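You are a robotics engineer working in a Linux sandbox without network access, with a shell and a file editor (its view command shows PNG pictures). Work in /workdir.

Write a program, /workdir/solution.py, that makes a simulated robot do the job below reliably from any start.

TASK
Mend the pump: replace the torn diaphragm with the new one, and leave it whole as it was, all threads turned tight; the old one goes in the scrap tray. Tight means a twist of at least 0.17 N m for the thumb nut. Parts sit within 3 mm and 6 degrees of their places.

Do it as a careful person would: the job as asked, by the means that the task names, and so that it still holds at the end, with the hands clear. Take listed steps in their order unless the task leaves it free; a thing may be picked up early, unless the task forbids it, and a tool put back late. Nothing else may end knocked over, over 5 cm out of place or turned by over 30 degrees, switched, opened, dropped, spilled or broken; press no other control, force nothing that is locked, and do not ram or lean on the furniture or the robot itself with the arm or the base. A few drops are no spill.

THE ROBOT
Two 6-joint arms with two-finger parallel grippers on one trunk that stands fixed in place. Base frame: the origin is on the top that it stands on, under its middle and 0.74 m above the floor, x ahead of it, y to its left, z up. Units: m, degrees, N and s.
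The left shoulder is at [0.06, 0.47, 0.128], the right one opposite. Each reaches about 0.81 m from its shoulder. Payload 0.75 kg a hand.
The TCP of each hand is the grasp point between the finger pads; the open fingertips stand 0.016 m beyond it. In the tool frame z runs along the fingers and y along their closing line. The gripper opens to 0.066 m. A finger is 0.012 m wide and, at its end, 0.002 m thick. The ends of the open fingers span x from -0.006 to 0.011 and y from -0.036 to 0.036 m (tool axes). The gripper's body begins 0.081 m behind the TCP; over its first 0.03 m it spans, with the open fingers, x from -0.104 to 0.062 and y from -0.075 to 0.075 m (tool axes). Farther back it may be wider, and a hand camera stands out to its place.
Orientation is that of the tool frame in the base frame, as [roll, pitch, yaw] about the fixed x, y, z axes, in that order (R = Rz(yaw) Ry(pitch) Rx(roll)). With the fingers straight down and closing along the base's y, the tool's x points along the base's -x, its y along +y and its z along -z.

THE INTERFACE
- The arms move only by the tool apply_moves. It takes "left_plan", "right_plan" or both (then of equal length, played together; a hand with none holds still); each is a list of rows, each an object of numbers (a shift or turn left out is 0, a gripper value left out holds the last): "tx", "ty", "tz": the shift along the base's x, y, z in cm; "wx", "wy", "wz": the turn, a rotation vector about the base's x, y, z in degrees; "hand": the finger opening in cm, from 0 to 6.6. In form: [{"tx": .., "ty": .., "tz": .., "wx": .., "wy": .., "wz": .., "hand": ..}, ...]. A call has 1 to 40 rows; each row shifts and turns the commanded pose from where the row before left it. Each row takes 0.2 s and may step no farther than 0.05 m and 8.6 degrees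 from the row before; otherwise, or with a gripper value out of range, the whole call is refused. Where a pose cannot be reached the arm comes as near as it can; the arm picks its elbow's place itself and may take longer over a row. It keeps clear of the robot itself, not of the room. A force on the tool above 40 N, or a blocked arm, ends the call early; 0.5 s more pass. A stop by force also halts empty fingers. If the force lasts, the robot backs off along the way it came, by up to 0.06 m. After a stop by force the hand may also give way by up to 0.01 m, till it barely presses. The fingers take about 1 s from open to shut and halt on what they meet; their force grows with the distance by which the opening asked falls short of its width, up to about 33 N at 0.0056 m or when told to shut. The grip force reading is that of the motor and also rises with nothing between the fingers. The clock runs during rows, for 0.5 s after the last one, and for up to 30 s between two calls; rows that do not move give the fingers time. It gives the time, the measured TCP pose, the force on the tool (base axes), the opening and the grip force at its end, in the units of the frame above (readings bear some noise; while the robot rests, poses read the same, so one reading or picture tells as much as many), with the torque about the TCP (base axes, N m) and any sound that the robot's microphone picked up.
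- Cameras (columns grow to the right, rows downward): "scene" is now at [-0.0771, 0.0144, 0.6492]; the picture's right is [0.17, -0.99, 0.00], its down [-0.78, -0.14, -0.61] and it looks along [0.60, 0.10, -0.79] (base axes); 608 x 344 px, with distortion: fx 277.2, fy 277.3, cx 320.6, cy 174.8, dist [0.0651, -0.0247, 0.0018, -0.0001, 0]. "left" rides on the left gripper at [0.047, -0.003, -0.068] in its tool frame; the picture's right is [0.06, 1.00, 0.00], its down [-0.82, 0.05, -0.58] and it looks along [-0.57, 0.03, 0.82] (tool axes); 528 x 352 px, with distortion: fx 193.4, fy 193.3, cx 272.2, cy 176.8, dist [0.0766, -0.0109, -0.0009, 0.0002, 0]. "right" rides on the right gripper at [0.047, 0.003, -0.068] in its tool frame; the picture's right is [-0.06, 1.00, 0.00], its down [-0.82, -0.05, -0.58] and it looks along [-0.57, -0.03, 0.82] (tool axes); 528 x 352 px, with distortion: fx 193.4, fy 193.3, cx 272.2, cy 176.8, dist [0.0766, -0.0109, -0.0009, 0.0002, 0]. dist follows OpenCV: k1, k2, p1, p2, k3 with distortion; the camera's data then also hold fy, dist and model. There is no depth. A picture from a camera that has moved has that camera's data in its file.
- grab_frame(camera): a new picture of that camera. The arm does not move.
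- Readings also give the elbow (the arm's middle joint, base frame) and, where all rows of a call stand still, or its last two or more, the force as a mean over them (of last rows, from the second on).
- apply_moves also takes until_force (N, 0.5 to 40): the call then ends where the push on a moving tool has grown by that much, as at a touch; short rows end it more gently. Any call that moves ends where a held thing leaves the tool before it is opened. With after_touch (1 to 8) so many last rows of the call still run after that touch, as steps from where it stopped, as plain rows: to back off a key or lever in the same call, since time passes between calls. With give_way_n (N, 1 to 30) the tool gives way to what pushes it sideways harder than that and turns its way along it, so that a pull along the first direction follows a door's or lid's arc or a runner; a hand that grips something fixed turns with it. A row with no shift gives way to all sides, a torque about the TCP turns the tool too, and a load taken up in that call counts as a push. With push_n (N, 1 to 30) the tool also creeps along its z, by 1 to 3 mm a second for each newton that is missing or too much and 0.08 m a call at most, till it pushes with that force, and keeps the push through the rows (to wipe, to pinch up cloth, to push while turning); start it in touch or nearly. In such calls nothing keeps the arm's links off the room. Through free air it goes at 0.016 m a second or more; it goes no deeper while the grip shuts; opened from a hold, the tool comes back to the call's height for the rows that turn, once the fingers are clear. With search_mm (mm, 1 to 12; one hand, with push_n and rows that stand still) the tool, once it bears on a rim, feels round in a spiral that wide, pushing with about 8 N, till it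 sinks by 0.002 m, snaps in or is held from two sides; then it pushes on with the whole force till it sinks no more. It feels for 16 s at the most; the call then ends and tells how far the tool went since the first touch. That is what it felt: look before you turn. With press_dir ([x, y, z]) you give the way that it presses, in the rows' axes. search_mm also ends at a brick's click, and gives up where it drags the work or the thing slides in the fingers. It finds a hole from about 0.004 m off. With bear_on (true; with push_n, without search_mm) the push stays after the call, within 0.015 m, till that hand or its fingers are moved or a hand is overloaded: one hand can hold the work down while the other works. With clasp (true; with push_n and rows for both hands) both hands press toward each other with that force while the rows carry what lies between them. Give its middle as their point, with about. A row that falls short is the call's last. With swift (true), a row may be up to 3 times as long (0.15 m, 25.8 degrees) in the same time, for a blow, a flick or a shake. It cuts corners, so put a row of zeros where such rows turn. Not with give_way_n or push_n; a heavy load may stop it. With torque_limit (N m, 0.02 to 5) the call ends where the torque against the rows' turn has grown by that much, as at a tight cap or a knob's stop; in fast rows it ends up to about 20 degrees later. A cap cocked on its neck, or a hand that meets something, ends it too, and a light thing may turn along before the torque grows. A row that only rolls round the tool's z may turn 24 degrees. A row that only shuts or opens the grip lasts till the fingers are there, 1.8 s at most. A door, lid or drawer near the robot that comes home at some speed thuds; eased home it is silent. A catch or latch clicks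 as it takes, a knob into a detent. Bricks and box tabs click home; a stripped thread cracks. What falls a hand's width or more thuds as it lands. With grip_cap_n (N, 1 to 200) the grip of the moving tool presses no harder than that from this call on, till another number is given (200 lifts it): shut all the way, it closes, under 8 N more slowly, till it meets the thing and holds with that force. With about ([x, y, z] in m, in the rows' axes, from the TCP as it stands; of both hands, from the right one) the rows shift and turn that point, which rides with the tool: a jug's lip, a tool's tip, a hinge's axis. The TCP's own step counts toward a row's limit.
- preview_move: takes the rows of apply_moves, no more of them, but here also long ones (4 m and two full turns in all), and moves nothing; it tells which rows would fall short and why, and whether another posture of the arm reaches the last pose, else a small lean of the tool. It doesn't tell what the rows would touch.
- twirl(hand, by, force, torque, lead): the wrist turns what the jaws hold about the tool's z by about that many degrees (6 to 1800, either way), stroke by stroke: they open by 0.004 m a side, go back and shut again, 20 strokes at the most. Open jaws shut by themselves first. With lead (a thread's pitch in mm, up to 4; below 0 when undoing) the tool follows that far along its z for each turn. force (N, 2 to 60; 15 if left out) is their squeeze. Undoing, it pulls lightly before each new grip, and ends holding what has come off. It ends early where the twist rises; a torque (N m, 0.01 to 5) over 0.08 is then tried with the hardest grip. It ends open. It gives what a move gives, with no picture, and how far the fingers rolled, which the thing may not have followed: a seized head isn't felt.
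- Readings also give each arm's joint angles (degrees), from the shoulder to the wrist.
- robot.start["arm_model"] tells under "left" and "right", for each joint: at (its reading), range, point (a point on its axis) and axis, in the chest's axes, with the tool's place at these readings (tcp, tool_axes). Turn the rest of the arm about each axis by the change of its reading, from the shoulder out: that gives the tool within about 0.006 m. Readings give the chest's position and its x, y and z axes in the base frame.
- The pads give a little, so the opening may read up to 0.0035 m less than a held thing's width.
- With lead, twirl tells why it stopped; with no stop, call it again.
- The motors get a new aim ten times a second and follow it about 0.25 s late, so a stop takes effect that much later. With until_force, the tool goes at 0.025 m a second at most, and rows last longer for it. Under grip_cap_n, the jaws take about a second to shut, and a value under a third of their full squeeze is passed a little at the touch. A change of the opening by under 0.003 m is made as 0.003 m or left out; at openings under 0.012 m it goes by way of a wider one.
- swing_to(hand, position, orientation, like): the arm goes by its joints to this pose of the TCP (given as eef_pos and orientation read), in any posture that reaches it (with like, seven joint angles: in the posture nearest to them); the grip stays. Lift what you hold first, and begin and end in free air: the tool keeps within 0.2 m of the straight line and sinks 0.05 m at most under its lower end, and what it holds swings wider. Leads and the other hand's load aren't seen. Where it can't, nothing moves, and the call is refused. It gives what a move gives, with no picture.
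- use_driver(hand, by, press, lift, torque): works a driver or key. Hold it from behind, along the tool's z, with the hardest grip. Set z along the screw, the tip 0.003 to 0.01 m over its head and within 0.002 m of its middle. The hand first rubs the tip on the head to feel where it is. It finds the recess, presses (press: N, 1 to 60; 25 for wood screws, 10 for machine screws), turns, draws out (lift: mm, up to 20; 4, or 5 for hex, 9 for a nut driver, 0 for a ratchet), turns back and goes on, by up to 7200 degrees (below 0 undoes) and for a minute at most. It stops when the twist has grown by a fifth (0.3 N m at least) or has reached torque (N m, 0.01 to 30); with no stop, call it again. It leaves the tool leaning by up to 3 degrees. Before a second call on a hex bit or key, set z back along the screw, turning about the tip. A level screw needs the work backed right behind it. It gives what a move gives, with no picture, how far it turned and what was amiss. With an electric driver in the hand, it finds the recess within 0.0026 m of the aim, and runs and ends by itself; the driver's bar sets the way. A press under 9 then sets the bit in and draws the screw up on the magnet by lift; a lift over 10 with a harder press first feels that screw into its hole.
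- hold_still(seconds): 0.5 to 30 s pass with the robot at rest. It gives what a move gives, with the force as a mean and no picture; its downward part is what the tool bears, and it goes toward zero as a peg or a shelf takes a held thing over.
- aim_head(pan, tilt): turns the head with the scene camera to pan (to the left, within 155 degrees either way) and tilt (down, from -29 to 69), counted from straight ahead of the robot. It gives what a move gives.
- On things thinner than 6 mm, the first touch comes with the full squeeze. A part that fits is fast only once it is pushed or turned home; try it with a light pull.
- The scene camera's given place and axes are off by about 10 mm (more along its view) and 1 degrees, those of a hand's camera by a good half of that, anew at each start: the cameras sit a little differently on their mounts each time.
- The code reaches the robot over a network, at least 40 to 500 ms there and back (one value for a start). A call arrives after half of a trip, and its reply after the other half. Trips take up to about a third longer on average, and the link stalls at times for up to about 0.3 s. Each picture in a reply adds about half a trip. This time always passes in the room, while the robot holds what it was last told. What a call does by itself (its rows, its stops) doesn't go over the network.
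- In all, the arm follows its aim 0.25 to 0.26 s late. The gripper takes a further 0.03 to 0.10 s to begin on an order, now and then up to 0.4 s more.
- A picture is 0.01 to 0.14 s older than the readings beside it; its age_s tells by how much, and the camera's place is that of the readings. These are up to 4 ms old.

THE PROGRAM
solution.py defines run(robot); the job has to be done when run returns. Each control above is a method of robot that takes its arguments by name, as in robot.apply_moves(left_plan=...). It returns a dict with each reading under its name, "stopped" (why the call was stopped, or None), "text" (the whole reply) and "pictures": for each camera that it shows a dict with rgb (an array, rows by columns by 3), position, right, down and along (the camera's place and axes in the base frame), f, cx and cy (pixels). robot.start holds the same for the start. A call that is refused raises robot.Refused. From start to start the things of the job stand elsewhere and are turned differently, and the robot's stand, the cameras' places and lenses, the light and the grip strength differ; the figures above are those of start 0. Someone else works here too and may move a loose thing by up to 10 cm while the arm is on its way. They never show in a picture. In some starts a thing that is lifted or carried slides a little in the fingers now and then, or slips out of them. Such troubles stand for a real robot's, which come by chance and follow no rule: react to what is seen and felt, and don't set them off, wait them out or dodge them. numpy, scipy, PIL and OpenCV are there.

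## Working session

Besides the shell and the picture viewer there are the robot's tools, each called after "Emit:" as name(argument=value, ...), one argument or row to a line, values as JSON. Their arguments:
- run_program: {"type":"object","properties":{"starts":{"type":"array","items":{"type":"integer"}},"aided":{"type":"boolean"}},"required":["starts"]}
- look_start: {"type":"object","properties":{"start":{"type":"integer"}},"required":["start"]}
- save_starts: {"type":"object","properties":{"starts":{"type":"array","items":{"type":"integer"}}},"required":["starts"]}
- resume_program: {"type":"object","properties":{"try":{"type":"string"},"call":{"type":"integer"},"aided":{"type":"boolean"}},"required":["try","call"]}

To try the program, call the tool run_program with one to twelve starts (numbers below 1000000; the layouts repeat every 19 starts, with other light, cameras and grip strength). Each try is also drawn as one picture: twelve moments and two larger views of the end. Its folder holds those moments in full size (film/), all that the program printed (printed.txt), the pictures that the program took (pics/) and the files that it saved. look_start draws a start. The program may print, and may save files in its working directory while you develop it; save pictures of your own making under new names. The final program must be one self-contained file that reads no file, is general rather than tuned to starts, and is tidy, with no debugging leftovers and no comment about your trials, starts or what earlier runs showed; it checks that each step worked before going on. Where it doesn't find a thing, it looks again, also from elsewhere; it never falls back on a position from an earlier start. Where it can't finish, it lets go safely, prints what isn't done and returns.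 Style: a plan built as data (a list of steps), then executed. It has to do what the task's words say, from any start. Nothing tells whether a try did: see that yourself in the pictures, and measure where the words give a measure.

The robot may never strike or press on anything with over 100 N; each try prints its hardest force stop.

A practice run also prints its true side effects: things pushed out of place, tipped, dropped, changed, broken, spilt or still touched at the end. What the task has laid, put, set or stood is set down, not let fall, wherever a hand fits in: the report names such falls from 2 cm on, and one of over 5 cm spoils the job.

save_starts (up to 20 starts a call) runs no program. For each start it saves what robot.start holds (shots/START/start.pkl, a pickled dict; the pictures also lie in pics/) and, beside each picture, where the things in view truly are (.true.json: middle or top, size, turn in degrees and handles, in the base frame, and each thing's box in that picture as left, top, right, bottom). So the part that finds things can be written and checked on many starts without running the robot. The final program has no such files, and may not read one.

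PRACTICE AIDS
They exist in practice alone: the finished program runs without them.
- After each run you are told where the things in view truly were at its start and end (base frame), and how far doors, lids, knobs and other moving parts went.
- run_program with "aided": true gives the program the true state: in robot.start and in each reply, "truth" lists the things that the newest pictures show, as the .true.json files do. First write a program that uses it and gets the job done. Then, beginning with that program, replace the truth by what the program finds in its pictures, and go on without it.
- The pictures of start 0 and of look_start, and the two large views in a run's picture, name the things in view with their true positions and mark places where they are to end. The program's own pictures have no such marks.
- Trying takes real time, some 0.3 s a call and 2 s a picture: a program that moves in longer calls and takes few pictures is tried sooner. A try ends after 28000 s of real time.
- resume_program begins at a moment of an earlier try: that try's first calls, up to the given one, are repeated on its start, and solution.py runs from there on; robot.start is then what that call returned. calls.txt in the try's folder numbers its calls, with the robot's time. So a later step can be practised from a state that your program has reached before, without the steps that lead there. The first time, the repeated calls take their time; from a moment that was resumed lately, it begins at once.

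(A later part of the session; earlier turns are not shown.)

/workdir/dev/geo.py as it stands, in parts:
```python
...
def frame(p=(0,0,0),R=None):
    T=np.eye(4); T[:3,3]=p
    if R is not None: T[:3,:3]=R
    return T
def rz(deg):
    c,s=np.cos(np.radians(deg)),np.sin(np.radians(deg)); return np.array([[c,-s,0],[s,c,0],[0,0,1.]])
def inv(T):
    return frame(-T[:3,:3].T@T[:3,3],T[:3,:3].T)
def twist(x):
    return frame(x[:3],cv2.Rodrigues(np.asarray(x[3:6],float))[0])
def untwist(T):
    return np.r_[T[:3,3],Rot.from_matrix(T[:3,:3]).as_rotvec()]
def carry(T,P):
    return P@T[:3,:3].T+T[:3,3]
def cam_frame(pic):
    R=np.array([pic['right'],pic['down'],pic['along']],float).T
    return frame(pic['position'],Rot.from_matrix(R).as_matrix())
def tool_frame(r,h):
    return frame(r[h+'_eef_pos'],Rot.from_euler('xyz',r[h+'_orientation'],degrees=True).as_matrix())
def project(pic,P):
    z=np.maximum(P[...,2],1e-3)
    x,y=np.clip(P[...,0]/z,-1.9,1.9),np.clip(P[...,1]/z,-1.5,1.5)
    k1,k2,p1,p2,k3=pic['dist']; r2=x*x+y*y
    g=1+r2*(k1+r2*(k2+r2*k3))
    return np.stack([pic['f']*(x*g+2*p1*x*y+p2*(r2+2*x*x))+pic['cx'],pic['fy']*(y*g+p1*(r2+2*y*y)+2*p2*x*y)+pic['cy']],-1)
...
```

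View /tmp/m.png

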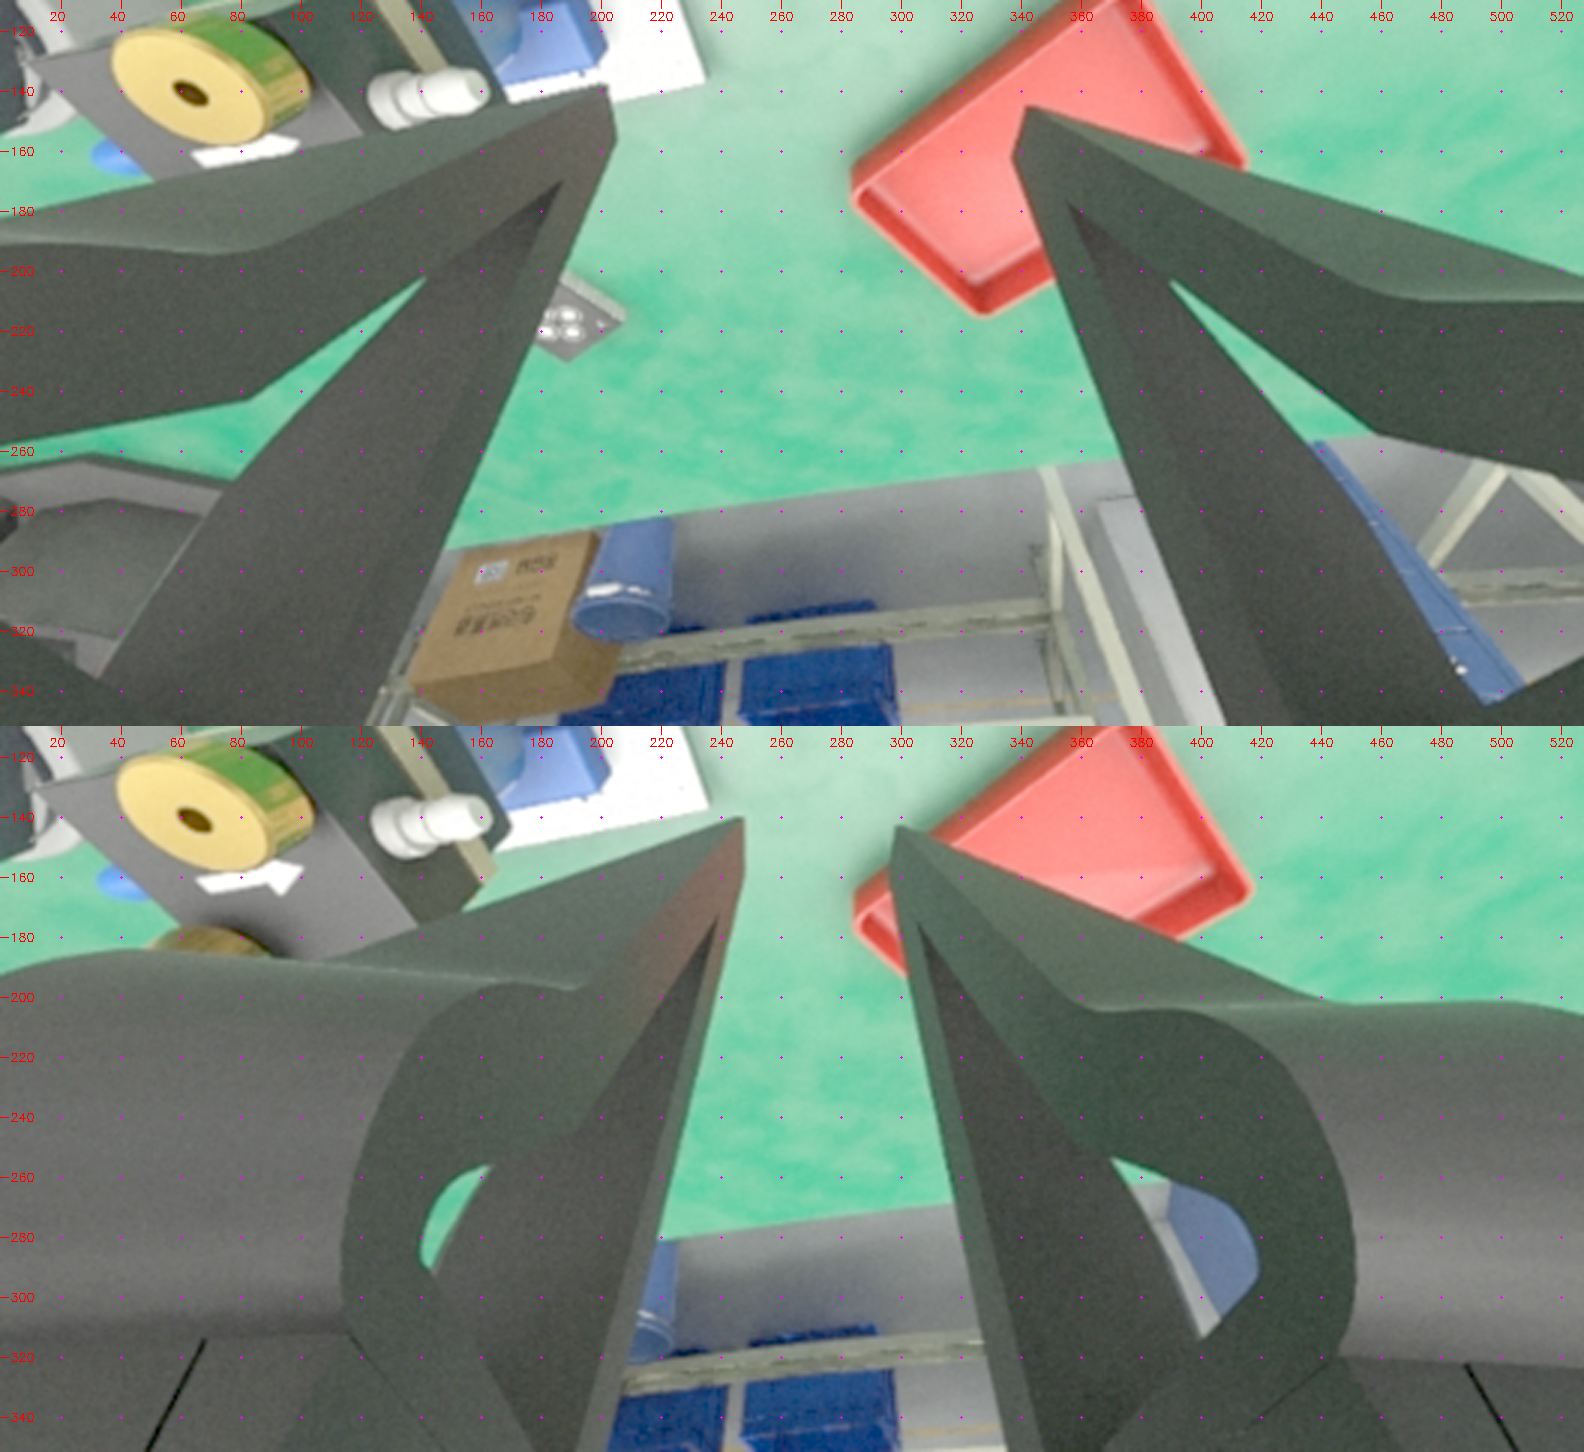

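```bash
cd /workdir/dev; cat > track.py <<'EOF'
from geo import *
from scipy.spatial import cKDTree
EYE3=np.eye(3)
class Shape:
    """Boxes, cylinders and flat marks with the edge points a camera may see on them."""
    def __init__(self):
        self.boxes,self.cyls,self.rows,self.sides=[],[],[],[]
        self.names=[]
    def _edge(self,name,p,t,n1,n2,round_=0.0,crease=True):
        n=len(p); self.names.append(name)
        self.rows.append(np.c_[p,np.broadcast_to(t,(n,3)),np.broadcast_to(n1,(n,3)),np.broadcast_to(n2,(n,3)),np.full(n,round_),np.full(n,float(crease)),np.full(n,len(self.names)-1)])
        self._table=None
    def box(self,name,hx,hy,z0,z1,round_=0.0,counts=(14,14,5),use='tbv',crease='tbv',at=(0,0)):
        c=np.array([at[0],at[1],(z0+z1)/2]); h=np.array([hx,hy,(z1-z0)/2])
        self.boxes.append((c,h))
        for a in range(3):
            b,d=(a+1)%3,(a+2)%3
            u=(np.arange(counts[a])+1)/(counts[a]+1)*2-1
            for sb in (-1,1):
                for sd in (-1,1):
                    n1,n2=sb*EYE3[b],sd*EYE3[d]
                    kind='v' if a==2 else 't' if (n1+n2)[2]>0 else 'b'
                    if kind in use:
                        p=c+n1*(h[b]-round_)+n2*(h[d]-round_)+u[:,None]*EYE3[a]*h[a]
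                        self._edge(name+kind,p,EYE3[a],n1,n2,round_,kind in crease)
        return self
    def ring(self,name,c,r,normal,count,wall=0):
        a=np.arange(count)*2*np.pi/count; k=int(np.argmax(np.abs(normal)))
        u,v=EYE3[(k+1)%3],EYE3[(k+2)%3]
        out=np.cos(a)[:,None]*u+np.sin(a)[:,None]*v
        self._edge(name,np.asarray(c)+r*out,np.cross(EYE3[k],out),normal,out if wall else normal)
        return self
    def cyl(self,name,c,r,half,axis=2,count=32,side=4,use='tbv'):
        c=np.array(c,float); e=EYE3[axis]
        self.cyls.append((c,r,half,axis))
        if 't' in use: self.ring(name+'t',c+e*half,r,e,count,1)
        if 'b' in use: self.ring(name+'b',c-e*half,r,-e,count,1)
        if 'v' in use:
            self.names+= [name+'v']*2; self.sides.append((c,r,half,axis,side,len(self.names)-2))
        return self
    def line(self,name,a,b,normal,count):
        a,b=np.array(a,float),np.array(b,float); u=(np.arange(count)+1)/(count+1)
        self._edge(name,a+u[:,None]*(b-a),(b-a)/np.linalg.norm(b-a),normal,normal)
        return self
    def outline(self,eye):
        if self._table is None: self._table=np.vstack(self.rows)
        A=self._table; p,t,n1,n2,rd=A[:,:3],A[:,3:6],A[:,6:9],A[:,9:12],A[:,12:13]
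        v=eye-p; v/=np.linalg.norm(v,axis=1)[:,None]
        f1,f2=(v*n1).sum(1)>0,(v*n2).sum(1)>0
        m=np.cross(t,v); m/=np.linalg.norm(m,axis=1)[:,None]+1e-9
        m*=np.where((m*(n1+n2)).sum(1)<0,-1,1)[:,None]
        both=f1&f2
        P=[p+rd*np.where(both[:,None],(n1+n2)*0.707,m)]; T=[t]; ok=[(f1^f2)|(both&(A[:,13]>0))]; ids=[A[:,14].astype(int)]
        for c,r,half,axis,n,i in self.sides:
            e=EYE3[axis]; w=(eye-c)*(1-e); d=np.linalg.norm(w)+1e-9; w/=d
            co=min(r/d,1); u=((np.arange(n)+1)/(n+1)*2-1)[:,None]*half*e
            for k,s in enumerate((-1,1)):
                P.append(c+r*(co*w+s*np.sqrt(1-co*co)*np.cross(e,w))+u); T.append(np.tile(e,(n,1)))
                ok.append(np.full(n,d>1.5*r)); ids.append(np.full(n,i+k))
        return np.vstack(P),np.vstack(T),np.concatenate(ok),np.concatenate(ids)
    def hides(self,eye,P,grow=-0.0004):
        """Which of the points lie behind or in this shape, seen from the eye."""
        d=P-eye; d=np.where(np.abs(d)<1e-9,1e-9,d); hid=np.zeros(len(P),bool)
        end=1-0.0012/np.linalg.norm(d,axis=1)
        for c,h in self.boxes:
            a,b=(c-h-grow-eye)/d,(c+h+grow-eye)/d
            t0,t1=np.minimum(a,b).max(1),np.maximum(a,b).min(1)
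            hid|=(t0<t1)&(t0<end)&(t1>0)
        for c,r,half,k in self.cyls:
            flat=1-EYE3[k]; o=eye-c
            A,B,C=(d*d)@flat,d@(o*flat),(o*o)@flat-(r+grow)**2
            D=B*B-A*C; s=np.sqrt(np.maximum(D,0))
            a,b=(-half-grow-o[k])/d[:,k],(half+grow-o[k])/d[:,k]
            t0,t1=np.maximum((-B-s)/A,np.minimum(a,b)),np.minimum((-B+s)/A,np.maximum(a,b))
            hid|=(D>0)&(t0<t1)&(t0<end)&(t1>0)
        return hid

def edge_offsets(img,uv,nrm,reach):
    s=np.arange(-reach-1.5,reach+1.51,0.5); tan=nrm[:,::-1]*[1,-1]
    prof=0
    for k in (-1,0,1):
        q=((uv+k*tan)[:,None]+s[None,:,None]*nrm[:,None]).astype(np.float32)
        prof=prof+cv2.remap(img,q[...,0],q[...,1],cv2.INTER_CUBIC,borderMode=cv2.BORDER_REPLICATE)/3
    g=np.linalg.norm(prof[:,2:]-prof[:,:-2],axis=2); s=s[1:-1]
    peak=np.zeros_like(g,bool); peak[:,1:-1]=(g[:,1:-1]>=g[:,:-2])&(g[:,1:-1]>g[:,2:])
    score=np.where(peak,np.sqrt(g)*np.exp(-0.5*(s/(0.8*reach))**2),0)
    j=np.clip(score.argmax(1),1,len(s)-2); i=np.arange(len(uv))
    a,b,c=g[i,j-1],g[i,j],g[i,j+1]
    off=s[j]+0.5*np.clip(0.5*(a-c)/np.minimum(a-2*b+c,-1e-6),-1,1)
    bright=np.sign((prof[i,j+2]-prof[i,j]).sum(1))
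    return off,np.where(score.max(1)>0,b,0),bright

def samples(pic,shape,T,others=(),mask=None,apart=2.5):
    """Visible edge points of a shape at pose T (camera frame)."""
    eye=inv(T)[:3,3]
    P,t,ok,ids=shape.outline(eye)
    C=carry(T,P); uv=project(pic,C); H,W=pic['rgb'].shape[:2]
    ok&=(C[:,2]>0.015)&(uv[:,0]>3)&(uv[:,0]<W-4)&(uv[:,1]>3)&(uv[:,1]<H-4)
    idx=np.flatnonzero(ok)
    idx=idx[~shape.hides(eye,P[idx])]
    for o,To in others:
        Ti=inv(To); idx=idx[~o.hides(Ti[:3,3],carry(Ti,C[idx]),0.0005)]
    if mask is not None:
        idx=idx[mask[uv[idx,1].round().astype(int),uv[idx,0].round().astype(int)]==0]
    d=project(pic,carry(T,P[idx]+1e-4*t[idx]))-uv[idx]
    ln=np.linalg.norm(d,axis=1); good=ln>0.25e-4*pic['f']/C[idx,2]
    idx,d=idx[good],d[good]/ln[good,None]
    return idx,P[idx],uv[idx],d[:,::-1]*[1,-1],ids[idx]

def prep(pic):
    if 'img' not in pic:
        pic['img']=cv2.GaussianBlur(pic['rgb'].astype(np.float32),(0,0),0.6)
    return pic['img']

def fit(pic,shape,T,others=(),mask=None,reaches=(6,4,3,2,1.5,1.5),sigma=(0.01,0.1)):
    img=prep(pic); T0=T; W0=np.repeat(1/np.square(sigma),3)
    for reach in reaches:
        idx,P,uv,nrm,ids=samples(pic,shape,T,others,mask)
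        if len(idx)<8: return T,0,None
        off,g,br=edge_offsets(img,uv,nrm,reach)
        J=np.stack([((project(pic,carry(T@twist(e*1e-4),P))-uv)*nrm).sum(1)*1e4 for e in np.eye(6)],1)
        w0=np.clip((g-2)/10,0,1); x=np.zeros(6); x0=untwist(inv(T0)@T)
        for c in (1.5,0.8,0.5,0.5):
            r=off-J@x; w=w0/(1+(r/max(c*reach*0.6,0.4))**2)**2
            Hs=J.T@(J*w[:,None])
            x=np.linalg.solve(Hs+np.diag(W0),J.T@(w*off)-W0*x0)
        T=T@twist(x)
    r=off-J@x
    return T,np.mean((np.abs(r)<0.8)&(g>4)),dict(idx=idx,uv=uv,nrm=nrm,r=r,g=g,ids=ids,w=w,off=off,H=Hs,br=br)

def draw(pic,infos,s=3,box=None,gamma=0.8):
    im=(255*(pic['rgb'][:,:,::-1]/255.)**gamma).astype(np.uint8)
    im=cv2.resize(im,None,fx=s,fy=s,interpolation=cv2.INTER_CUBIC)
    for I in infos:
        if I is None: continue
        for u,r,g in zip(I['uv'],I['r'],I['g']):
            cv2.circle(im,tuple(((u+.5)*s).astype(int)),1,(255,0,255) if abs(r)<.8 and g>4 else (0,0,255) if g>4 else (255,255,0),-1)
    if box: im=im[box[1]*s:box[3]*s,box[0]*s:box[2]*s]
    return im
EOF
cat > ba1.py <<'EOF'
import pickle,sys
from track import *
np.set_printoptions(precision=4,suppress=True,linewidth=200)
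D0=dict(a=.075,b=.055,zp=.012,d=.04,e=.029,zc=.034,c=.023,zb=.074,rm=.017,h=.027,hy=.027,hd=.027,s=.0185,rn=.012,zn=.144,zt=.155,rb=.006,rh=.0027,zd=.098,zh=.110,zht=.138)
def build(D):
    S=Shape()
    S.box('plate',D['a'],D['b'],0,D['zp'],0.001,(30,22,2),use='tb')
    S.box('clamp',D['d'],D['e'],D['zp'],D['zc'],0.002,(16,12,4),crease='b')
    S.cyl('motor',(0,0,(D['zc']+D['zb'])/2),D['rm'],(D['zb']-D['zc'])/2,use='v',side=8)
    S.box('body',D['c'],D['c'],D['zb'],D['zd'],0.0015,(12,12,5),crease='')
    S.box('dia',D['hd'],D['hd'],D['zd'],D['zh'],0,(14,14,2))
    S.box('head',D['h'],D['hy'],D['zh'],D['zht'],0,(14,14,7),use='tv')
    for s in (-1,1):
        S.cyl('port',(s*.038,0,.124),.006,.011,0,use='')
        S.cyl('nut',(s*D['s'],s*D['s'],(D['zn']+D['zt'])/2),D['rn'],(D['zt']-D['zn'])/2)
        S.cyl('boss',(s*D['s'],s*D['s'],(D['zn']+.138)/2),D['rb'],(D['zn']-.138)/2,use='v',side=2)
        S.ring('hole',(s*D['s'],s*D['s'],D['zt']),D['rh'],EYE3[2],12)
    return S
def fmask(pic):
    m=np.zeros(pic['rgb'].shape[:2],np.uint8)
    cv2.fillPoly(m,[np.array([(208,132),(211,158),(130,352),(0,352),(0,176)]),np.array([(336,138),(331,162),(402,352),(528,352),(528,195)])],1)
    return m
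if __name__=='__main__':
    L=pickle.load(open('/workdir/runs/004_start0/log.pkl','rb'))['log'][:19]
    Tp=frame([.152,.095,0],rz(45)); S=build(D0); Ts=[]
    rng=np.random.default_rng(0)
    for k,l in enumerate(L):
        pic=l['pic']; best=None
        for j in range(12):
            x=np.array([-.005,.002,-.002,-.013,-.015,.008])+(rng.normal(size=6)*[.002,.003,.003,.015,.015,.015] if j else 0)
            T,q,I=fit(pic,S,inv(cam_frame(pic)@twist(x))@Tp,mask=fmask(pic),reaches=(8,6,4,3,2,1.5,1.5))
            if best is None or q>best[1]: best=(T,q,I)
        Ts.append(best[0]); x=untwist(inv(cam_frame(pic))@Tp@inv(best[0])); print(k,round(best[1],2),x[:3]*1e3,np.degrees(x[3:]))
    D=dict(D0); free=[k for k in D if k not in('hd','zh')]
    for it in range(6):
        S=build(D); Sd=[build({**D,k:D[k]+1e-4}) for k in free]; Hh=np.eye(len(free))/.002**2; bb=np.zeros(len(free)); infos=[]
        for k,l in enumerate(L):
            pic=l['pic']; T,q,I=fit(pic,S,Ts[k],mask=fmask(pic),reaches=(2.5,2,2)); Ts[k]=T; infos.append(I)
            eye=inv(T)[:3,3]; P=S.outline(eye)[0][I['idx']]; uv=project(pic,carry(T,P))
            J=np.stack([((project(pic,carry(T@twist(e*1e-4),P))-uv)*I['nrm']).sum(1)*1e4 for e in np.eye(6)],1)
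            K=np.stack([((project(pic,carry(T,s.outline(eye)[0][I['idx']]))-uv)*I['nrm']).sum(1)*1e4 for s in Sd],1)
            w=I['w'][:,None]; K=K-J@np.linalg.solve(J.T@(J*w),J.T@(K*w)); Hh+=K.T@(K*w); bb+=K.T@(I['r']*w[:,0])
        dx=np.linalg.solve(Hh,bb)
        for k,v in zip(free,dx): D[k]+=v
    print({k:round(v*1e3,2) for k,v in D.items()})
    nm=np.concatenate([np.array(S.names)[I['ids']] for I in infos]); r=np.concatenate([I['r']*I['br'] for I in infos]); g=np.concatenate([I['g'] for I in infos])
    for n in sorted(set(nm)):
        m=nm==n; print(n,m.sum(),'inl %.2f'%np.mean((abs(r[m])<.8)&(g[m]>4)),'bias %.2f mad %.2f g %.0f'%(np.median(r[m]),np.median(abs(r[m])),np.median(g[m])))
    pickle.dump((D,Ts),open('ba1.pkl','wb'))
    cv2.imwrite('/tmp/m.png',np.vstack([np.hstack([draw(L[k]['pic'],[infos[k]],3,(180,0,356,260)) for k in row]) for row in ((1,2,3),(9,13,15))]))
EOF
time python3 ba1.py
```

```text
0 0.71 [-4.8458  5.264  -4.3876] [-1.4419  0.2726  0.7882]
1 0.31 [-3.7717  9.1645  2.2131] [-0.2132 -0.8604 -0.3924]
2 0.54 [-12.78    13.3973  -0.1336] [2.4226 4.5651 3.2933]
3 0.37 [-7.5026  3.8598  3.2251] [1.0722 1.29   1.3951]
4 0.61 [ 6.8249 10.7937 -1.1799] [ 0.723  -2.0977  0.1129]
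5 0.77 [-0.6959  7.6605  0.1014] [-0.184   1.2943  1.6023]
6 0.42 [ 14.1041  -6.8193 -14.7845] [-5.181  -4.0334  0.9351]
7 0.68 [-5.5334  6.2965  0.1355] [-0.7212  0.4232  1.2062]
8 0.68 [-5.603   5.9048 -0.1193] [-1.0146  0.5954  1.2663]
9 0.66 [-6.3553  5.3699  0.969 ] [-1.3038  0.3571  1.5255]
10 0.75 [-6.6496  2.9961 -3.434 ] [-0.8038 -0.6813  0.3608]
11 0.78 [-7.3198  0.7849 -2.9971] [-1.4592 -0.7647  0.3575]
12 0.67 [-9.5451  2.1337 -5.6433] [-0.5484 -1.6563 -0.1133]
13 0.67 [-5.593   0.0869 -6.0159] [ 0.2793 -1.3289 -0.1469]
14 0.75 [-5.2655 -0.9957 -6.8748] [ 0.294  -1.5006 -0.288 ]
15 0.63 [ -6.4243   0.2411 -10.8251] [ 0.6881 -1.7439 -0.561 ]
16 0.37 [-6.6395 -4.7257 -9.468 ] [-5.5292 -0.9778  1.5013]
17 0.52 [-11.4323  12.3166  -5.6226] [3.1739 0.4277 0.6262]
18 0.57 [ -1.9594  -4.5    -12.0981] [-0.3058 -0.8735 -0.7721]
{'a': np.float64(74.21), 'b': np.float64(54.21), 'zp': np.float64(12.86), 'd': np.float64(39.6), 'e': np.float64(29.59), 'zc': np.float64(37.01), 'c': np.float64(23.78), 'zb': np.float64(74.73), 'rm': np.float64(17.36), 'h': np.float64(26.81), 'hy': np.float64(26.71), 'hd': 27.0, 's': np.float64(18.5), 'rn': np.float64(11.83), 'zn': np.float64(145.0), 'zt': np.float64(155.48), 'rb': np.float64(6.37), 'rh': np.float64(2.57), 'zd': np.float64(99.47), 'zh': 110.0, 'zht': np.float64(139.24)}
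bodyb 221 inl 0.84 bias 0.08 mad 0.19 g 37
bodyv 74 inl 0.76 bias -0.15 mad 0.29 g 66
bossv 46 inl 0.67 bias 0.01 mad 0.25 g 18
clampb 344 inl 0.81 bias 0.00 mad 0.32 g 89
clampt 241 inl 0.78 bias 0.03 mad 0.20 g 87
clampv 78 inl 0.82 bias 0.02 mad 0.15 g 112
diab 329 inl 0.78 bias -0.08 mad 0.21 g 51
diat 339 inl 0.82 bias 0.04 mad 0.19 g 53
diav 70 inl 0.56 bias -0.34 mad 0.56 g 26
headt 723 inl 0.72 bias 0.09 mad 0.23 g 30
headv 237 inl 0.68 bias -0.06 mad 0.26 g 56
hole 431 inl 0.64 bias -0.06 mad 0.55 g 100
motorv 58 inl 0.21 bias -0.44 mad 1.07 g 3
nutb 517 inl 0.65 bias 0.09 mad 0.43 g 25
nutt 1148 inl 0.54 bias 0.30 mad 0.61 g 66
nutv 278 inl 0.62 bias 0.15 mad 0.36 g 40
plateb 267 inl 0.65 bias 0.57 mad 0.61 g 91
platet 1247 inl 0.89 bias 0.01 mad 0.13 g 85
real	0m8.791s
user	0m8.827s
sys	0m0.113s
```

View /tmp/m.png

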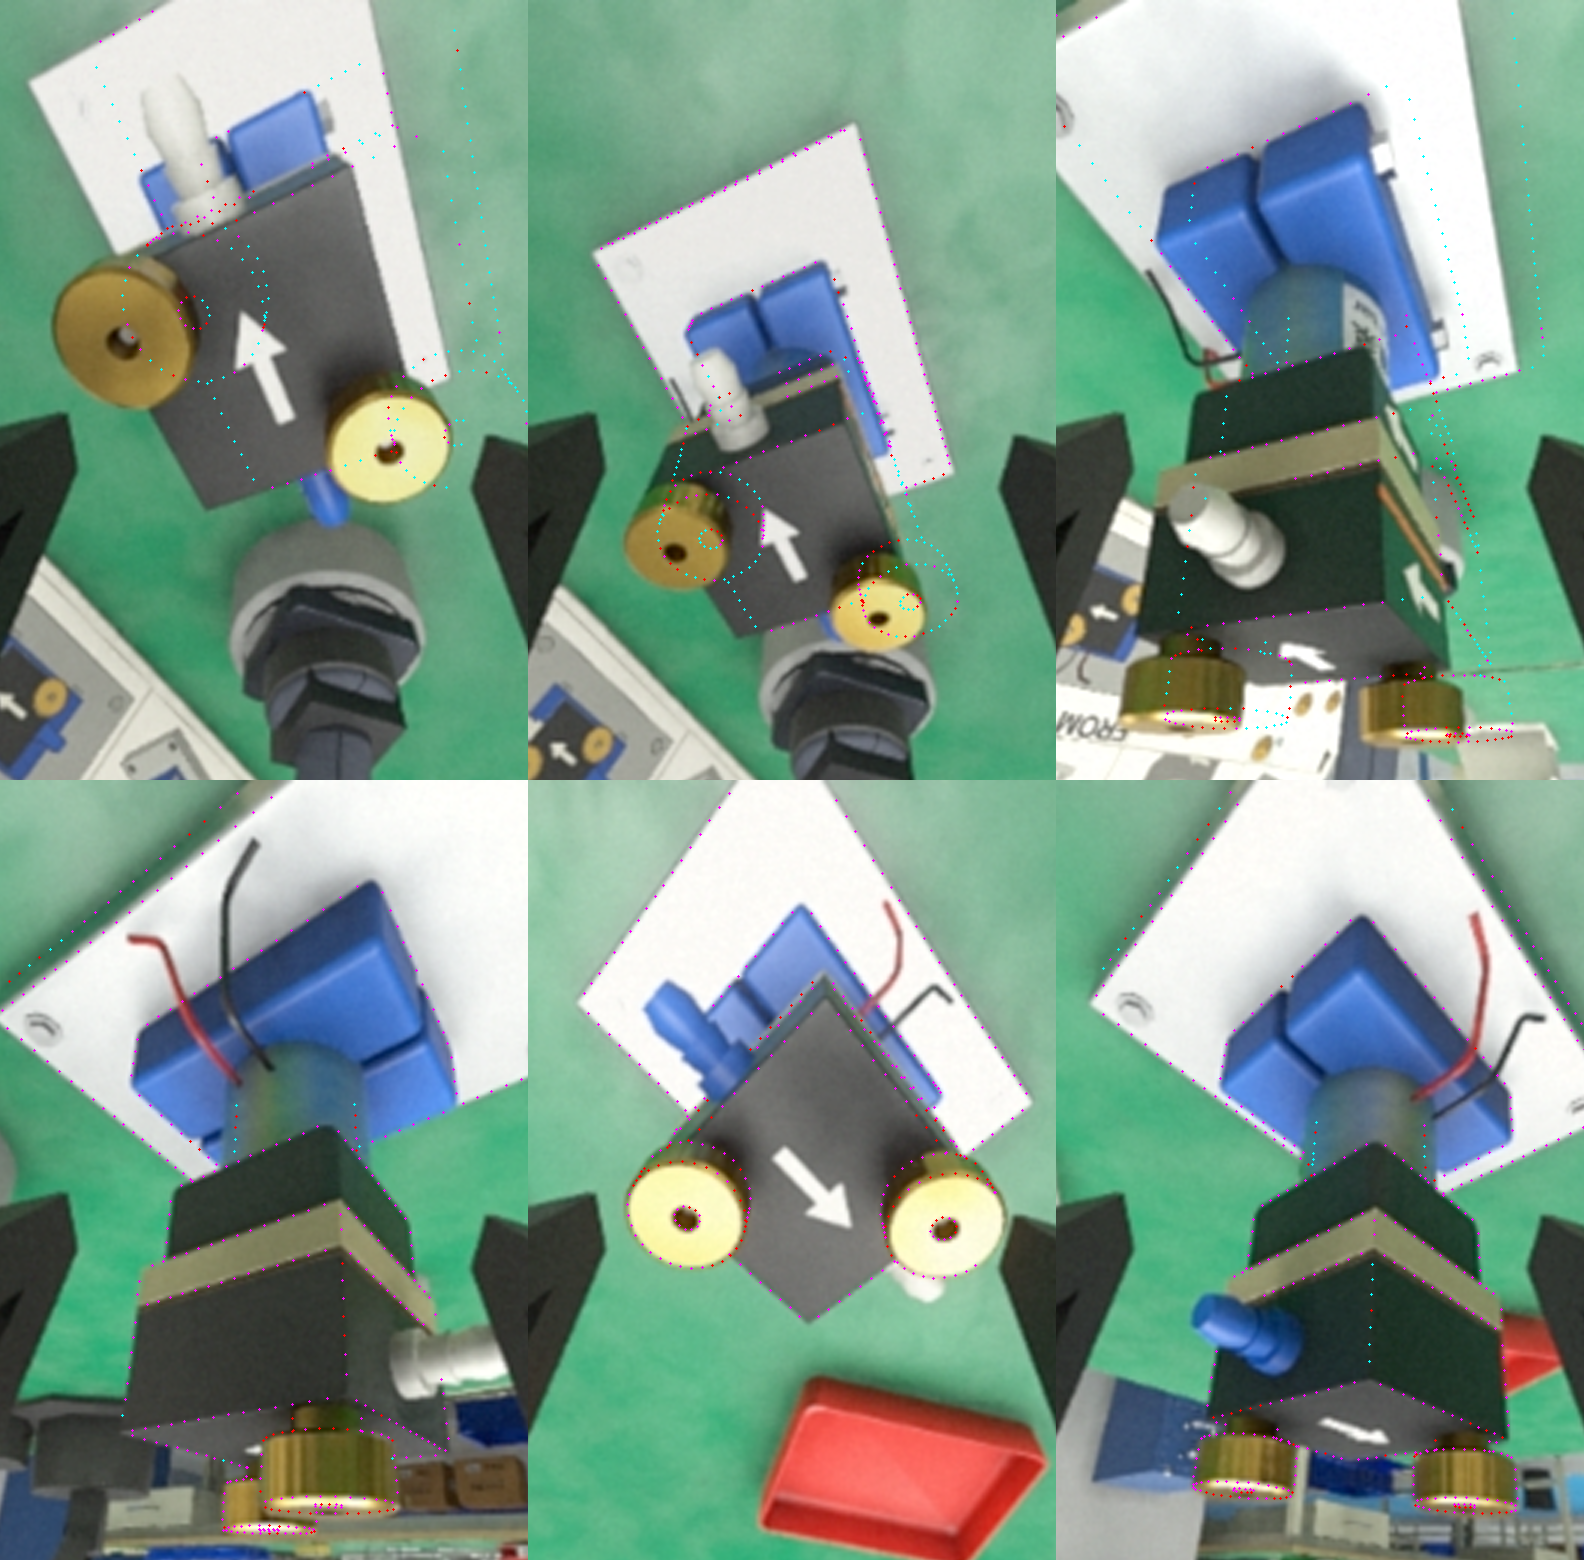

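```bash
cd /workdir/dev; cat > kin.py <<'EOF'
from geo import *
JOINTS=[0,1,3,4,5,6]
class Chain:
    def __init__(self,start,hand):
        m=start['arm_model'][hand]; chest=frame(start['chest position'],np.array(start['chest axes']).T)
        self.q0=np.radians(m['at'])[JOINTS]; self.range=np.radians(m['range'])[JOINTS]
        self.points=carry(chest,np.array(m['point'])[JOINTS])
        ax=np.array(m['axis'])[JOINTS]@chest[:3,:3].T; self.axes=ax/np.linalg.norm(ax,axis=1)[:,None]
        self.tool0=chest@frame(m['tcp'],Rot.from_matrix(np.array(m['tool_axes']).T).as_matrix())
    def links(self,q):
        T=np.eye(4); pts=[]; axes=[]
        for p,a,d in zip(self.points,self.axes,q-self.q0):
            pts.append(carry(T,p)); axes.append(T[:3,:3]@a)
            R=cv2.Rodrigues(a*d)[0]; T=T@frame(p-R@p,R)
        return T@self.tool0,np.array(pts),np.array(axes)
    def fk(self,q): return self.links(q)[0]
    def jac(self,q):
        T,p,a=self.links(q); return T,np.vstack([np.cross(a,T[:3,3]-p).T,a.T])
    def ik(self,T,q):
        q=np.array(q,float)
        for _ in range(30):
            A,J=self.jac(q); e=np.r_[T[:3,3]-A[:3,3],Rot.from_matrix(T[:3,:3]@A[:3,:3].T).as_rotvec()]
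            dq=np.linalg.solve(J.T@J+1e-6*np.eye(6),J.T@e); q+=dq*min(1,0.4/(np.abs(dq).max()+1e-12))
            if np.abs(dq).max()<1e-6: break
        return q
def joints(r,h): return np.radians(r[h+'_joint angles'])[JOINTS]
EOF
cat > t1.py <<'EOF'
import pickle
from kin import *
from ba1 import *
from scipy.optimize import least_squares
d=pickle.load(open('/workdir/runs/004_start0/log.pkl','rb')); L=d['log'][:19]
ch=Chain(d['start'],'left')
for l in L[::3]:
    q=joints(l['st'],'left'); T=tool_frame(l['st'],'left'); x=untwist(inv(T)@ch.fk(q)); c=inv(T)@cam_frame(l['pic'])
    print(np.degrees(q),x[:3]*1e3,np.degrees(x[3:]),c[:3,3]*1e3,Rot.from_matrix(c[:3,:3]).as_euler('xyz',degrees=True))
D,Ts=pickle.load(open('ba1.pkl','rb'))
D=dict(D0,a=.0745,b=.0545,zc=.036,c=.024,zb=.074,zh=.1087,e=.0295,zt=.1545)
S=build(D)
def model(x,l):
    q=joints(l['st'],'left'); T=cam_frame(l['pic'])
    return ch.fk(q+x[:6])@inv(ch.fk(q))@T@twist(x[6:12])
def Tp(x): return frame([.152+x[12],.095+x[13],0],rz(45+np.degrees(x[14])))
good=[0,5,7,8,9,10,11,12,13,14,15]
sig=np.r_[[.03]*6,[.005]*3,[.01]*3,.0004,.0004,.002]
for it in range(3):
    def res(x):
        o=[]
        for k in good:
            e=untwist(inv(model(x,L[k]))@Tp(x)@inv(Ts[k])); o.append(e/np.r_[[.0007]*3,[.004]*3])
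        return np.r_[np.concatenate(o),x/sig]
    r=least_squares(res,np.zeros(15),loss='soft_l1'); x=r.x
    print('dq',np.degrees(x[:6]),'cam',x[6:9]*1e3,np.degrees(x[9:12]),x[12:])
    good=[]
    for k,l in enumerate(L):
        T,q,I=fit(l['pic'],S,inv(model(x,l))@Tp(x),mask=fmask(l['pic']),reaches=(8,6,4,3,2,1.5,1.5)); Ts[k]=T
        A=model(x,l); e=untwist(inv(A)@Tp(x)@inv(T))
        if it==2: print(k,round(q,2),np.round(A[:3,:3]@e[:3]*1e3,1),np.round(np.degrees(A[:3,:3]@e[3:]),2))
        if q>.6: good.append(k)
pickle.dump((D,Ts,x),open('t1.pkl','wb'))
EOF
python3 t1.py
```

```text
[75.9  5.3 77.5  0.4 97.8  1.4] [0.224  0.1711 0.0665] [-0.0148  0.0552  0.0091] [ 46.95    -2.9779 -67.9737] [-35.1526  -0.022   86.6888]
[  53.1   11.9   97.9   28.6   81.6 -114.3] [ 0.3737 -0.3258 -0.4187] [ 0.0485  0.0372 -0.0596] [ 48.1834  -2.9505 -68.0906] [-35.2904   0.0032  86.5587]
[ 53.8  -5.8 122.3  33.6  57.3 -83.3] [ 0.1029  0.1368 -0.089 ] [ 0.0092 -0.026  -0.0662] [ 47.919   -2.9651 -68.7154] [-35.2524   0.0298  86.6159]
[ 73.2 -18.9 134.8   6.8  35.7 -11.7] [0.2486 0.5464 0.1438] [-0.0506  0.008  -0.1098] [ 48.1024  -2.2927 -68.1116] [-35.2341  -0.02    86.4596]
[ 96.6  -9.8 126.3 -32.2  51.8  74.2] [-0.4214 -0.0218 -0.3859] [ 0.0322 -0.0484 -0.0188] [ 47.4981  -2.2554 -68.2561] [-35.1439  -0.1358  86.6198]
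[100.5   7.8 103.6 -30.6  76.2 110. ] [-0.3197 -0.275   0.2204] [-0.0024 -0.0182 -0.031 ] [ 47.2655  -2.1469 -67.6042] [-35.2548  -0.0198  86.5228]
[ 93.8  26.1  77.5 -21.7  98.3 134.6] [0.0088 0.0139 0.4734] [-0.0319 -0.0551  0.0786] [ 46.8484  -2.6232 -67.7218] [-35.16     0.0819  86.5411]
dq [ 0.9487 -0.1218 -0.4845 -0.5524 -1.3744  0.116 ] cam [-1.1702  1.6681 -1.3866] [0.8    0.438  0.2884] [ 0.0002  0.     -0.0028]
dq [ 0.9662 -0.1252 -0.3082 -0.5749 -1.5133 -0.102 ] cam [-1.0717  1.196  -1.9402] [0.6507 0.4003 0.3171] [ 0.0002  0.0002 -0.009 ]
dq [ 0.9659 -0.1248 -0.3085 -0.575  -1.5133 -0.1043] cam [-1.0699  1.2012 -1.9404] [0.6522 0.3989 0.318 ] [ 0.0002  0.0002 -0.0091]
0 0.78 [-0.1  1.3  1.9] [-0.2  -0.07 -0.01]
1 0.76 [-0.4 -0.3 -0.1] [-0.04 -0.2  -0.15]
2 0.82 [-0.1  0.2 -0.3] [-0.02  0.03  0.04]
3 0.86 [-1.   0.8 -0.8] [-0.05  0.04  0.2 ]
4 0.79 [ 0.7 -0.8 -0.4] [0.16 0.14 0.07]
5 0.89 [ 0.2 -0.1  0. ] [ 0.03  0.03 -0.01]
6 0.8 [-0.6 -0.4 -1.1] [ 0.01 -0.02 -0.12]
7 0.83 [ 0.6 -0.3 -0.1] [ 0.21  0.1  -0.19]
8 0.79 [ 0.2  0.2 -0.1] [-0.06 -0.04 -0.04]
9 0.84 [-1.  -0.1 -0.1] [ 0.02 -0.11  0.1 ]
10 0.84 [ 0.7  0.3 -0. ] [ 0.1   0.19 -0.03]
11 0.84 [-0.1  0.2 -0.3] [-0.1  -0.14 -0.06]
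12 0.86 [-0.1 -0.1  0.1] [ 0.01  0.03 -0.13]
13 0.75 [-0.6  0.3  1.1] [ 0.   -0.11  0.1 ]
14 0.83 [-0.1  0.4 -0. ] [-0.09  0.02  0.02]
15 0.85 [-0.2 -0.3  0.5] [ 0.06  0.03 -0.07]
16 0.8 [ 0.  -0.2  0.4] [0.09 0.11 0.07]
17 0.77 [ 0.2 -0.5  0.2] [ 0.01 -0.02  0.24]
18 0.8 [-0.  -0.6  0.3] [0.02 0.01 0.15]
```

```bash
cd /workdir; cat > solution.py <<'EOF'
import sys; sys.path.insert(0,'/workdir/dev')
from kin import *
import pickle
def down(yaw,tilt=0):
    return (Rot.from_euler('z',yaw,degrees=True)*Rot.from_euler('y',-tilt,degrees=True)*Rot.from_euler('xyz',[180,0,180],degrees=True)).as_matrix()
def run(robot):
    st=robot.start; rng=np.random.default_rng(0); log=[]
    head=[t for t in st['truth'] if t['name']=='valve head'][0]['centre']
    h='left' if head[1]>0 else 'right'; sg=1 if h=='left' else -1
    ch=Chain(st,h); cmd=tool_frame(st,h); qc=ch.ik(cmd,joints(st,h))
    def go(T,n=None,still=0,tag=''):
        nonlocal cmd,qc
        d=T[:3,3]-cmd[:3,3]; w=Rot.from_matrix(T[:3,:3]@cmd[:3,:3].T).as_rotvec(degrees=True)
        n=n or int(max(1,np.ceil(np.linalg.norm(d)/.03),np.ceil(np.linalg.norm(w)/7)))
        rows=[dict(tx=d[0]*100/n,ty=d[1]*100/n,tz=d[2]*100/n,wx=w[0]/n,wy=w[1]/n,wz=w[2]/n)]*n+[{'tx':0}]*still
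        r=robot.apply_moves(**{h+'_plan':rows}); cmd=T; qc=ch.ik(cmd,qc)
        log.append(dict(qc=qc,q=joints(r,h),T=tool_frame(r,h),cmd=cmd,F=r[h+'_force'],M=r[h+'_torque'],tag=tag))
    for c in ([head[0],head[1],.2],[.2,sg*.2,.08]):
        go(frame([c[0],c[1],.25],down(-sg*60)))
        go(frame(c,down(-sg*60))); q0=qc.copy()
        for i in range(30):
            go(ch.fk(q0+np.radians(rng.uniform(-1,1,6)*[1.5,2,2,2,2,2])),n=(1,3)[i%2],tag='n%d'%(1,3)[i%2])
            if i%5==0: go(cmd,n=3,tag='still')
        go(frame([c[0],c[1],.25],down(-sg*60)))
    pickle.dump(dict(log=log,h=h,start=st),open('log.pkl','wb'))
EOF
```

```text
(no output)
```

Emit:
run_program(
  starts=[0,12,16],
  aided=true,
)

```text
start 0: the program ran to its end; ended at 86 s after 78 calls; force stops 0; side effects: none; picture: runs/005_start0/film.png
truly, at the start (base frame, m): new diaphragm middle [0.237, -0.078, 0.006], turned 163.0 degrees; valve head middle [0.152, 0.095, 0.124], turned 45.0 degrees; thumb nut middle [0.152, 0.069, 0.146], turned 45.0 degrees; thumb nut middle [0.152, 0.122, 0.146], turned 45.0 degrees; torn diaphragm middle [0.152, 0.095, 0.104], turned 45.0 degrees; mend scrap top [0.401, 0.158, 0.004], turned 76.0 degrees; scrap tray middle [0.401, 0.158, 0.015], turned 76.0 degrees
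truly, at the end (base frame, m): new diaphragm middle [0.237, -0.078, 0.006], turned 163.0 degrees; valve head middle [0.152, 0.095, 0.124], turned 45.0 degrees; thumb nut middle [0.152, 0.069, 0.146], turned 45.0 degrees; thumb nut middle [0.152, 0.122, 0.146], turned 45.0 degrees; torn diaphragm middle [0.152, 0.095, 0.104], turned 45.0 degrees; mend scrap top [0.401, 0.158, 0.004], turned 76.0 degrees; scrap tray middle [0.401, 0.158, 0.015], turned 76.0 degrees

start 12: the program ran to its end; ended at 95 s after 78 calls; force stops 0; side effects: none; picture: runs/005_start12/film.png
truly, at the start (base frame, m): new diaphragm middle [0.1, -0.087, 0.006], turned 55.0 degrees; valve head middle [0.117, 0.06, 0.124], turned 45.0 degrees; thumb nut middle [0.117, 0.034, 0.146], turned 45.0 degrees; thumb nut middle [0.117, 0.086, 0.146], turned 45.0 degrees; torn diaphragm middle [0.117, 0.06, 0.104], turned 45.0 degrees; mend scrap top [0.354, 0.168, 0.004], turned 22.0 degrees; scrap tray middle [0.354, 0.168, 0.015], turned 22.0 degrees
truly, at the end (base frame, m): new diaphragm middle [0.1, -0.087, 0.006], turned 55.0 degrees; valve head middle [0.117, 0.06, 0.124], turned 45.0 degrees; thumb nut middle [0.117, 0.034, 0.146], turned 45.0 degrees; thumb nut middle [0.117, 0.086, 0.146], turned 45.0 degrees; torn diaphragm middle [0.117, 0.06, 0.104], turned 45.0 degrees; mend scrap top [0.354, 0.168, 0.004], turned 22.0 degrees; scrap tray middle [0.354, 0.168, 0.015], turned 22.0 degrees; repair leaflet middle [-0.178, 0.093, 0.133], turned 55.0 degrees

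start 16: the program ran to its end; ended at 91 s after 78 calls; force stops 0; side effects: none; picture: runs/005_start16/film.png
truly, at the start (base frame, m): new diaphragm middle [0.276, -0.174, 0.006], turned 122.0 degrees; valve head middle [0.09, -0.075, 0.124], turned 90.0 degrees; thumb nut middle [0.108, -0.094, 0.146], turned 90.0 degrees; thumb nut middle [0.071, -0.057, 0.146], turned 90.0 degrees; torn diaphragm middle [0.09, -0.075, 0.104], turned 90.0 degrees; mend scrap top [0.136, 0.101, 0.004], turned 91.0 degrees
truly, at the end (base frame, m): new diaphragm middle [0.276, -0.174, 0.006], turned 122.0 degrees; valve head middle [0.09, -0.075, 0.124], turned 90.0 degrees; thumb nut middle [0.108, -0.094, 0.146], turned 90.0 degrees; thumb nut middle [0.071, -0.057, 0.146], turned 90.0 degrees; torn diaphragm middle [0.09, -0.075, 0.104], turned 90.0 degrees; mend scrap top [0.136, 0.101, 0.004], turned 91.0 degrees; scrap tray middle [0.136, 0.101, 0.015], turned 91.0 degrees; repair leaflet middle [-0.188, -0.237, 0.133], turned 64.0 degrees
```

```bash
cd /workdir/dev; python3 -c "import matplotlib; print(matplotlib.__version__)"; cat > t2.py <<'EOF'
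import pickle
from kin import *
np.set_printoptions(precision=2,suppress=True,linewidth=200)
W=260
img=np.full((W*6,W*6,3),255,np.uint8)
row=0
for s in (0,12,16):
    d=pickle.load(open(f'/workdir/runs/005_start{s}/log.pkl','rb')); L=d['log']; ch=Chain(d['start'],d['h'])
    for seg in (L[1:38],L[40:77]):
        qc=np.degrees([l['qc'] for l in seg]); q=np.degrees([l['q'] for l in seg]); q2=np.degrees([ch.ik(l['T'],l['q']) for l in seg])
        print(s,q[0],'q-ik(T) mean',(q-q2).mean(0),'std',(q-q2).std(0))
        o=(qc-q)[1:]; dq=np.diff(q,axis=0); tag=[l['tag'] for l in seg[1:]]
        for j in range(6):
            x0,y0=j*W+W//2,row*W+W//2
            cv2.line(img,(x0-120,y0),(x0+120,y0),(200,200,200)); cv2.line(img,(x0,y0-120),(x0,y0+120),(200,200,200))
            for v in (-1,1): cv2.line(img,(x0-120,y0+v*70),(x0+120,y0+v*70),(230,230,230))
            for a,b,t in zip(dq[:,j],o[:,j],tag):
                cv2.circle(img,(int(x0+a*35),int(y0-b*70)),3,{'n1':(0,0,255),'n3':(255,0,0),'still':(0,160,0)}[t],-1)
        hi=[np.median(o[dq[:,j]>.15,j]) for j in range(6)]; lo=[np.median(o[dq[:,j]<-.15,j]) for j in range(6)]
        print('   w',(np.array(hi)-lo)/2,'b',(np.array(hi)+lo)/2)
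        row+=1
cv2.imwrite('/tmp/m.png',cv2.resize(img,None,fx=.8,fy=.8,interpolation=cv2.INTER_AREA))
EOF
python3 t2.py
```

```text
0 [76.1  4.8 88.5  0.3 86.2 16.3] q-ik(T) mean [-0.02 -0.03 -0.01  0.    0.02 -0.04] std [0.03 0.04 0.04 0.03 0.05 0.06]
   w [0.18 1.05 0.54 0.2  0.16 0.07] b [-0.14 -0.43 -0.36 -0.24  0.07 -0.07]
0 [ 62.5  -3.9 122.8   0.5  60.5   2.1] q-ik(T) mean [-0.03 -0.02 -0.02  0.    0.05 -0.04] std [0.03 0.04 0.05 0.05 0.05 0.05]
   w [0.2  0.96 0.53 0.21 0.27 0.2 ] b [ 0.05  0.13 -0.51 -0.49 -0.16  0.39]
12 [82.1 10.6 81.4  0.2 87.8 22.3] q-ik(T) mean [ 0.01 -0.04  0.03 -0.01  0.01 -0.  ] std [0.04 0.04 0.06 0.04 0.06 0.04]
   w [0.15 1.04 0.52 0.15 0.23 0.19] b [-0.05 -0.31 -0.68 -0.23  0.28 -0.09]
12 [ 62.7  -4.1 122.8   0.3  60.7   2.4] q-ik(T) mean [-0.01 -0.05  0.05  0.01 -0.02 -0.02] std [0.04 0.04 0.04 0.04 0.04 0.06]
   w [0.17 0.85 0.52 0.21 0.25 0.18] b [ 0.24  0.35 -0.66 -0.64 -0.2   0.6 ]
16 [86.   7.5 85.6 -0.2 86.8 26. ] q-ik(T) mean [ 0.   -0.01 -0.01 -0.01  0.01  0.01] std [0.04 0.04 0.05 0.04 0.05 0.05]
   w [0.23 0.94 0.45 0.16 0.19 0.23] b [-0.26 -0.58 -0.45  0.1   0.21 -0.25]
16 [ 63.   -3.8 122.6   0.1  60.6   3.1] q-ik(T) mean [-0.   -0.01 -0.   -0.    0.02  0.01] std [0.04 0.04 0.03 0.04 0.03 0.05]
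   w [0.23 0.87 0.49 0.17 0.24 0.18] b [-0.05 -0.03 -0.47 -0.28 -0.02  0.08]Traceback (most recent call last):
  File "<string>", line 1, in <module>
    import matplotlib; print(matplotlib.__version__)
    ^^^^^^^^^^^^^^^^^
ModuleNotFoundError: No module named 'matplotlib'
```

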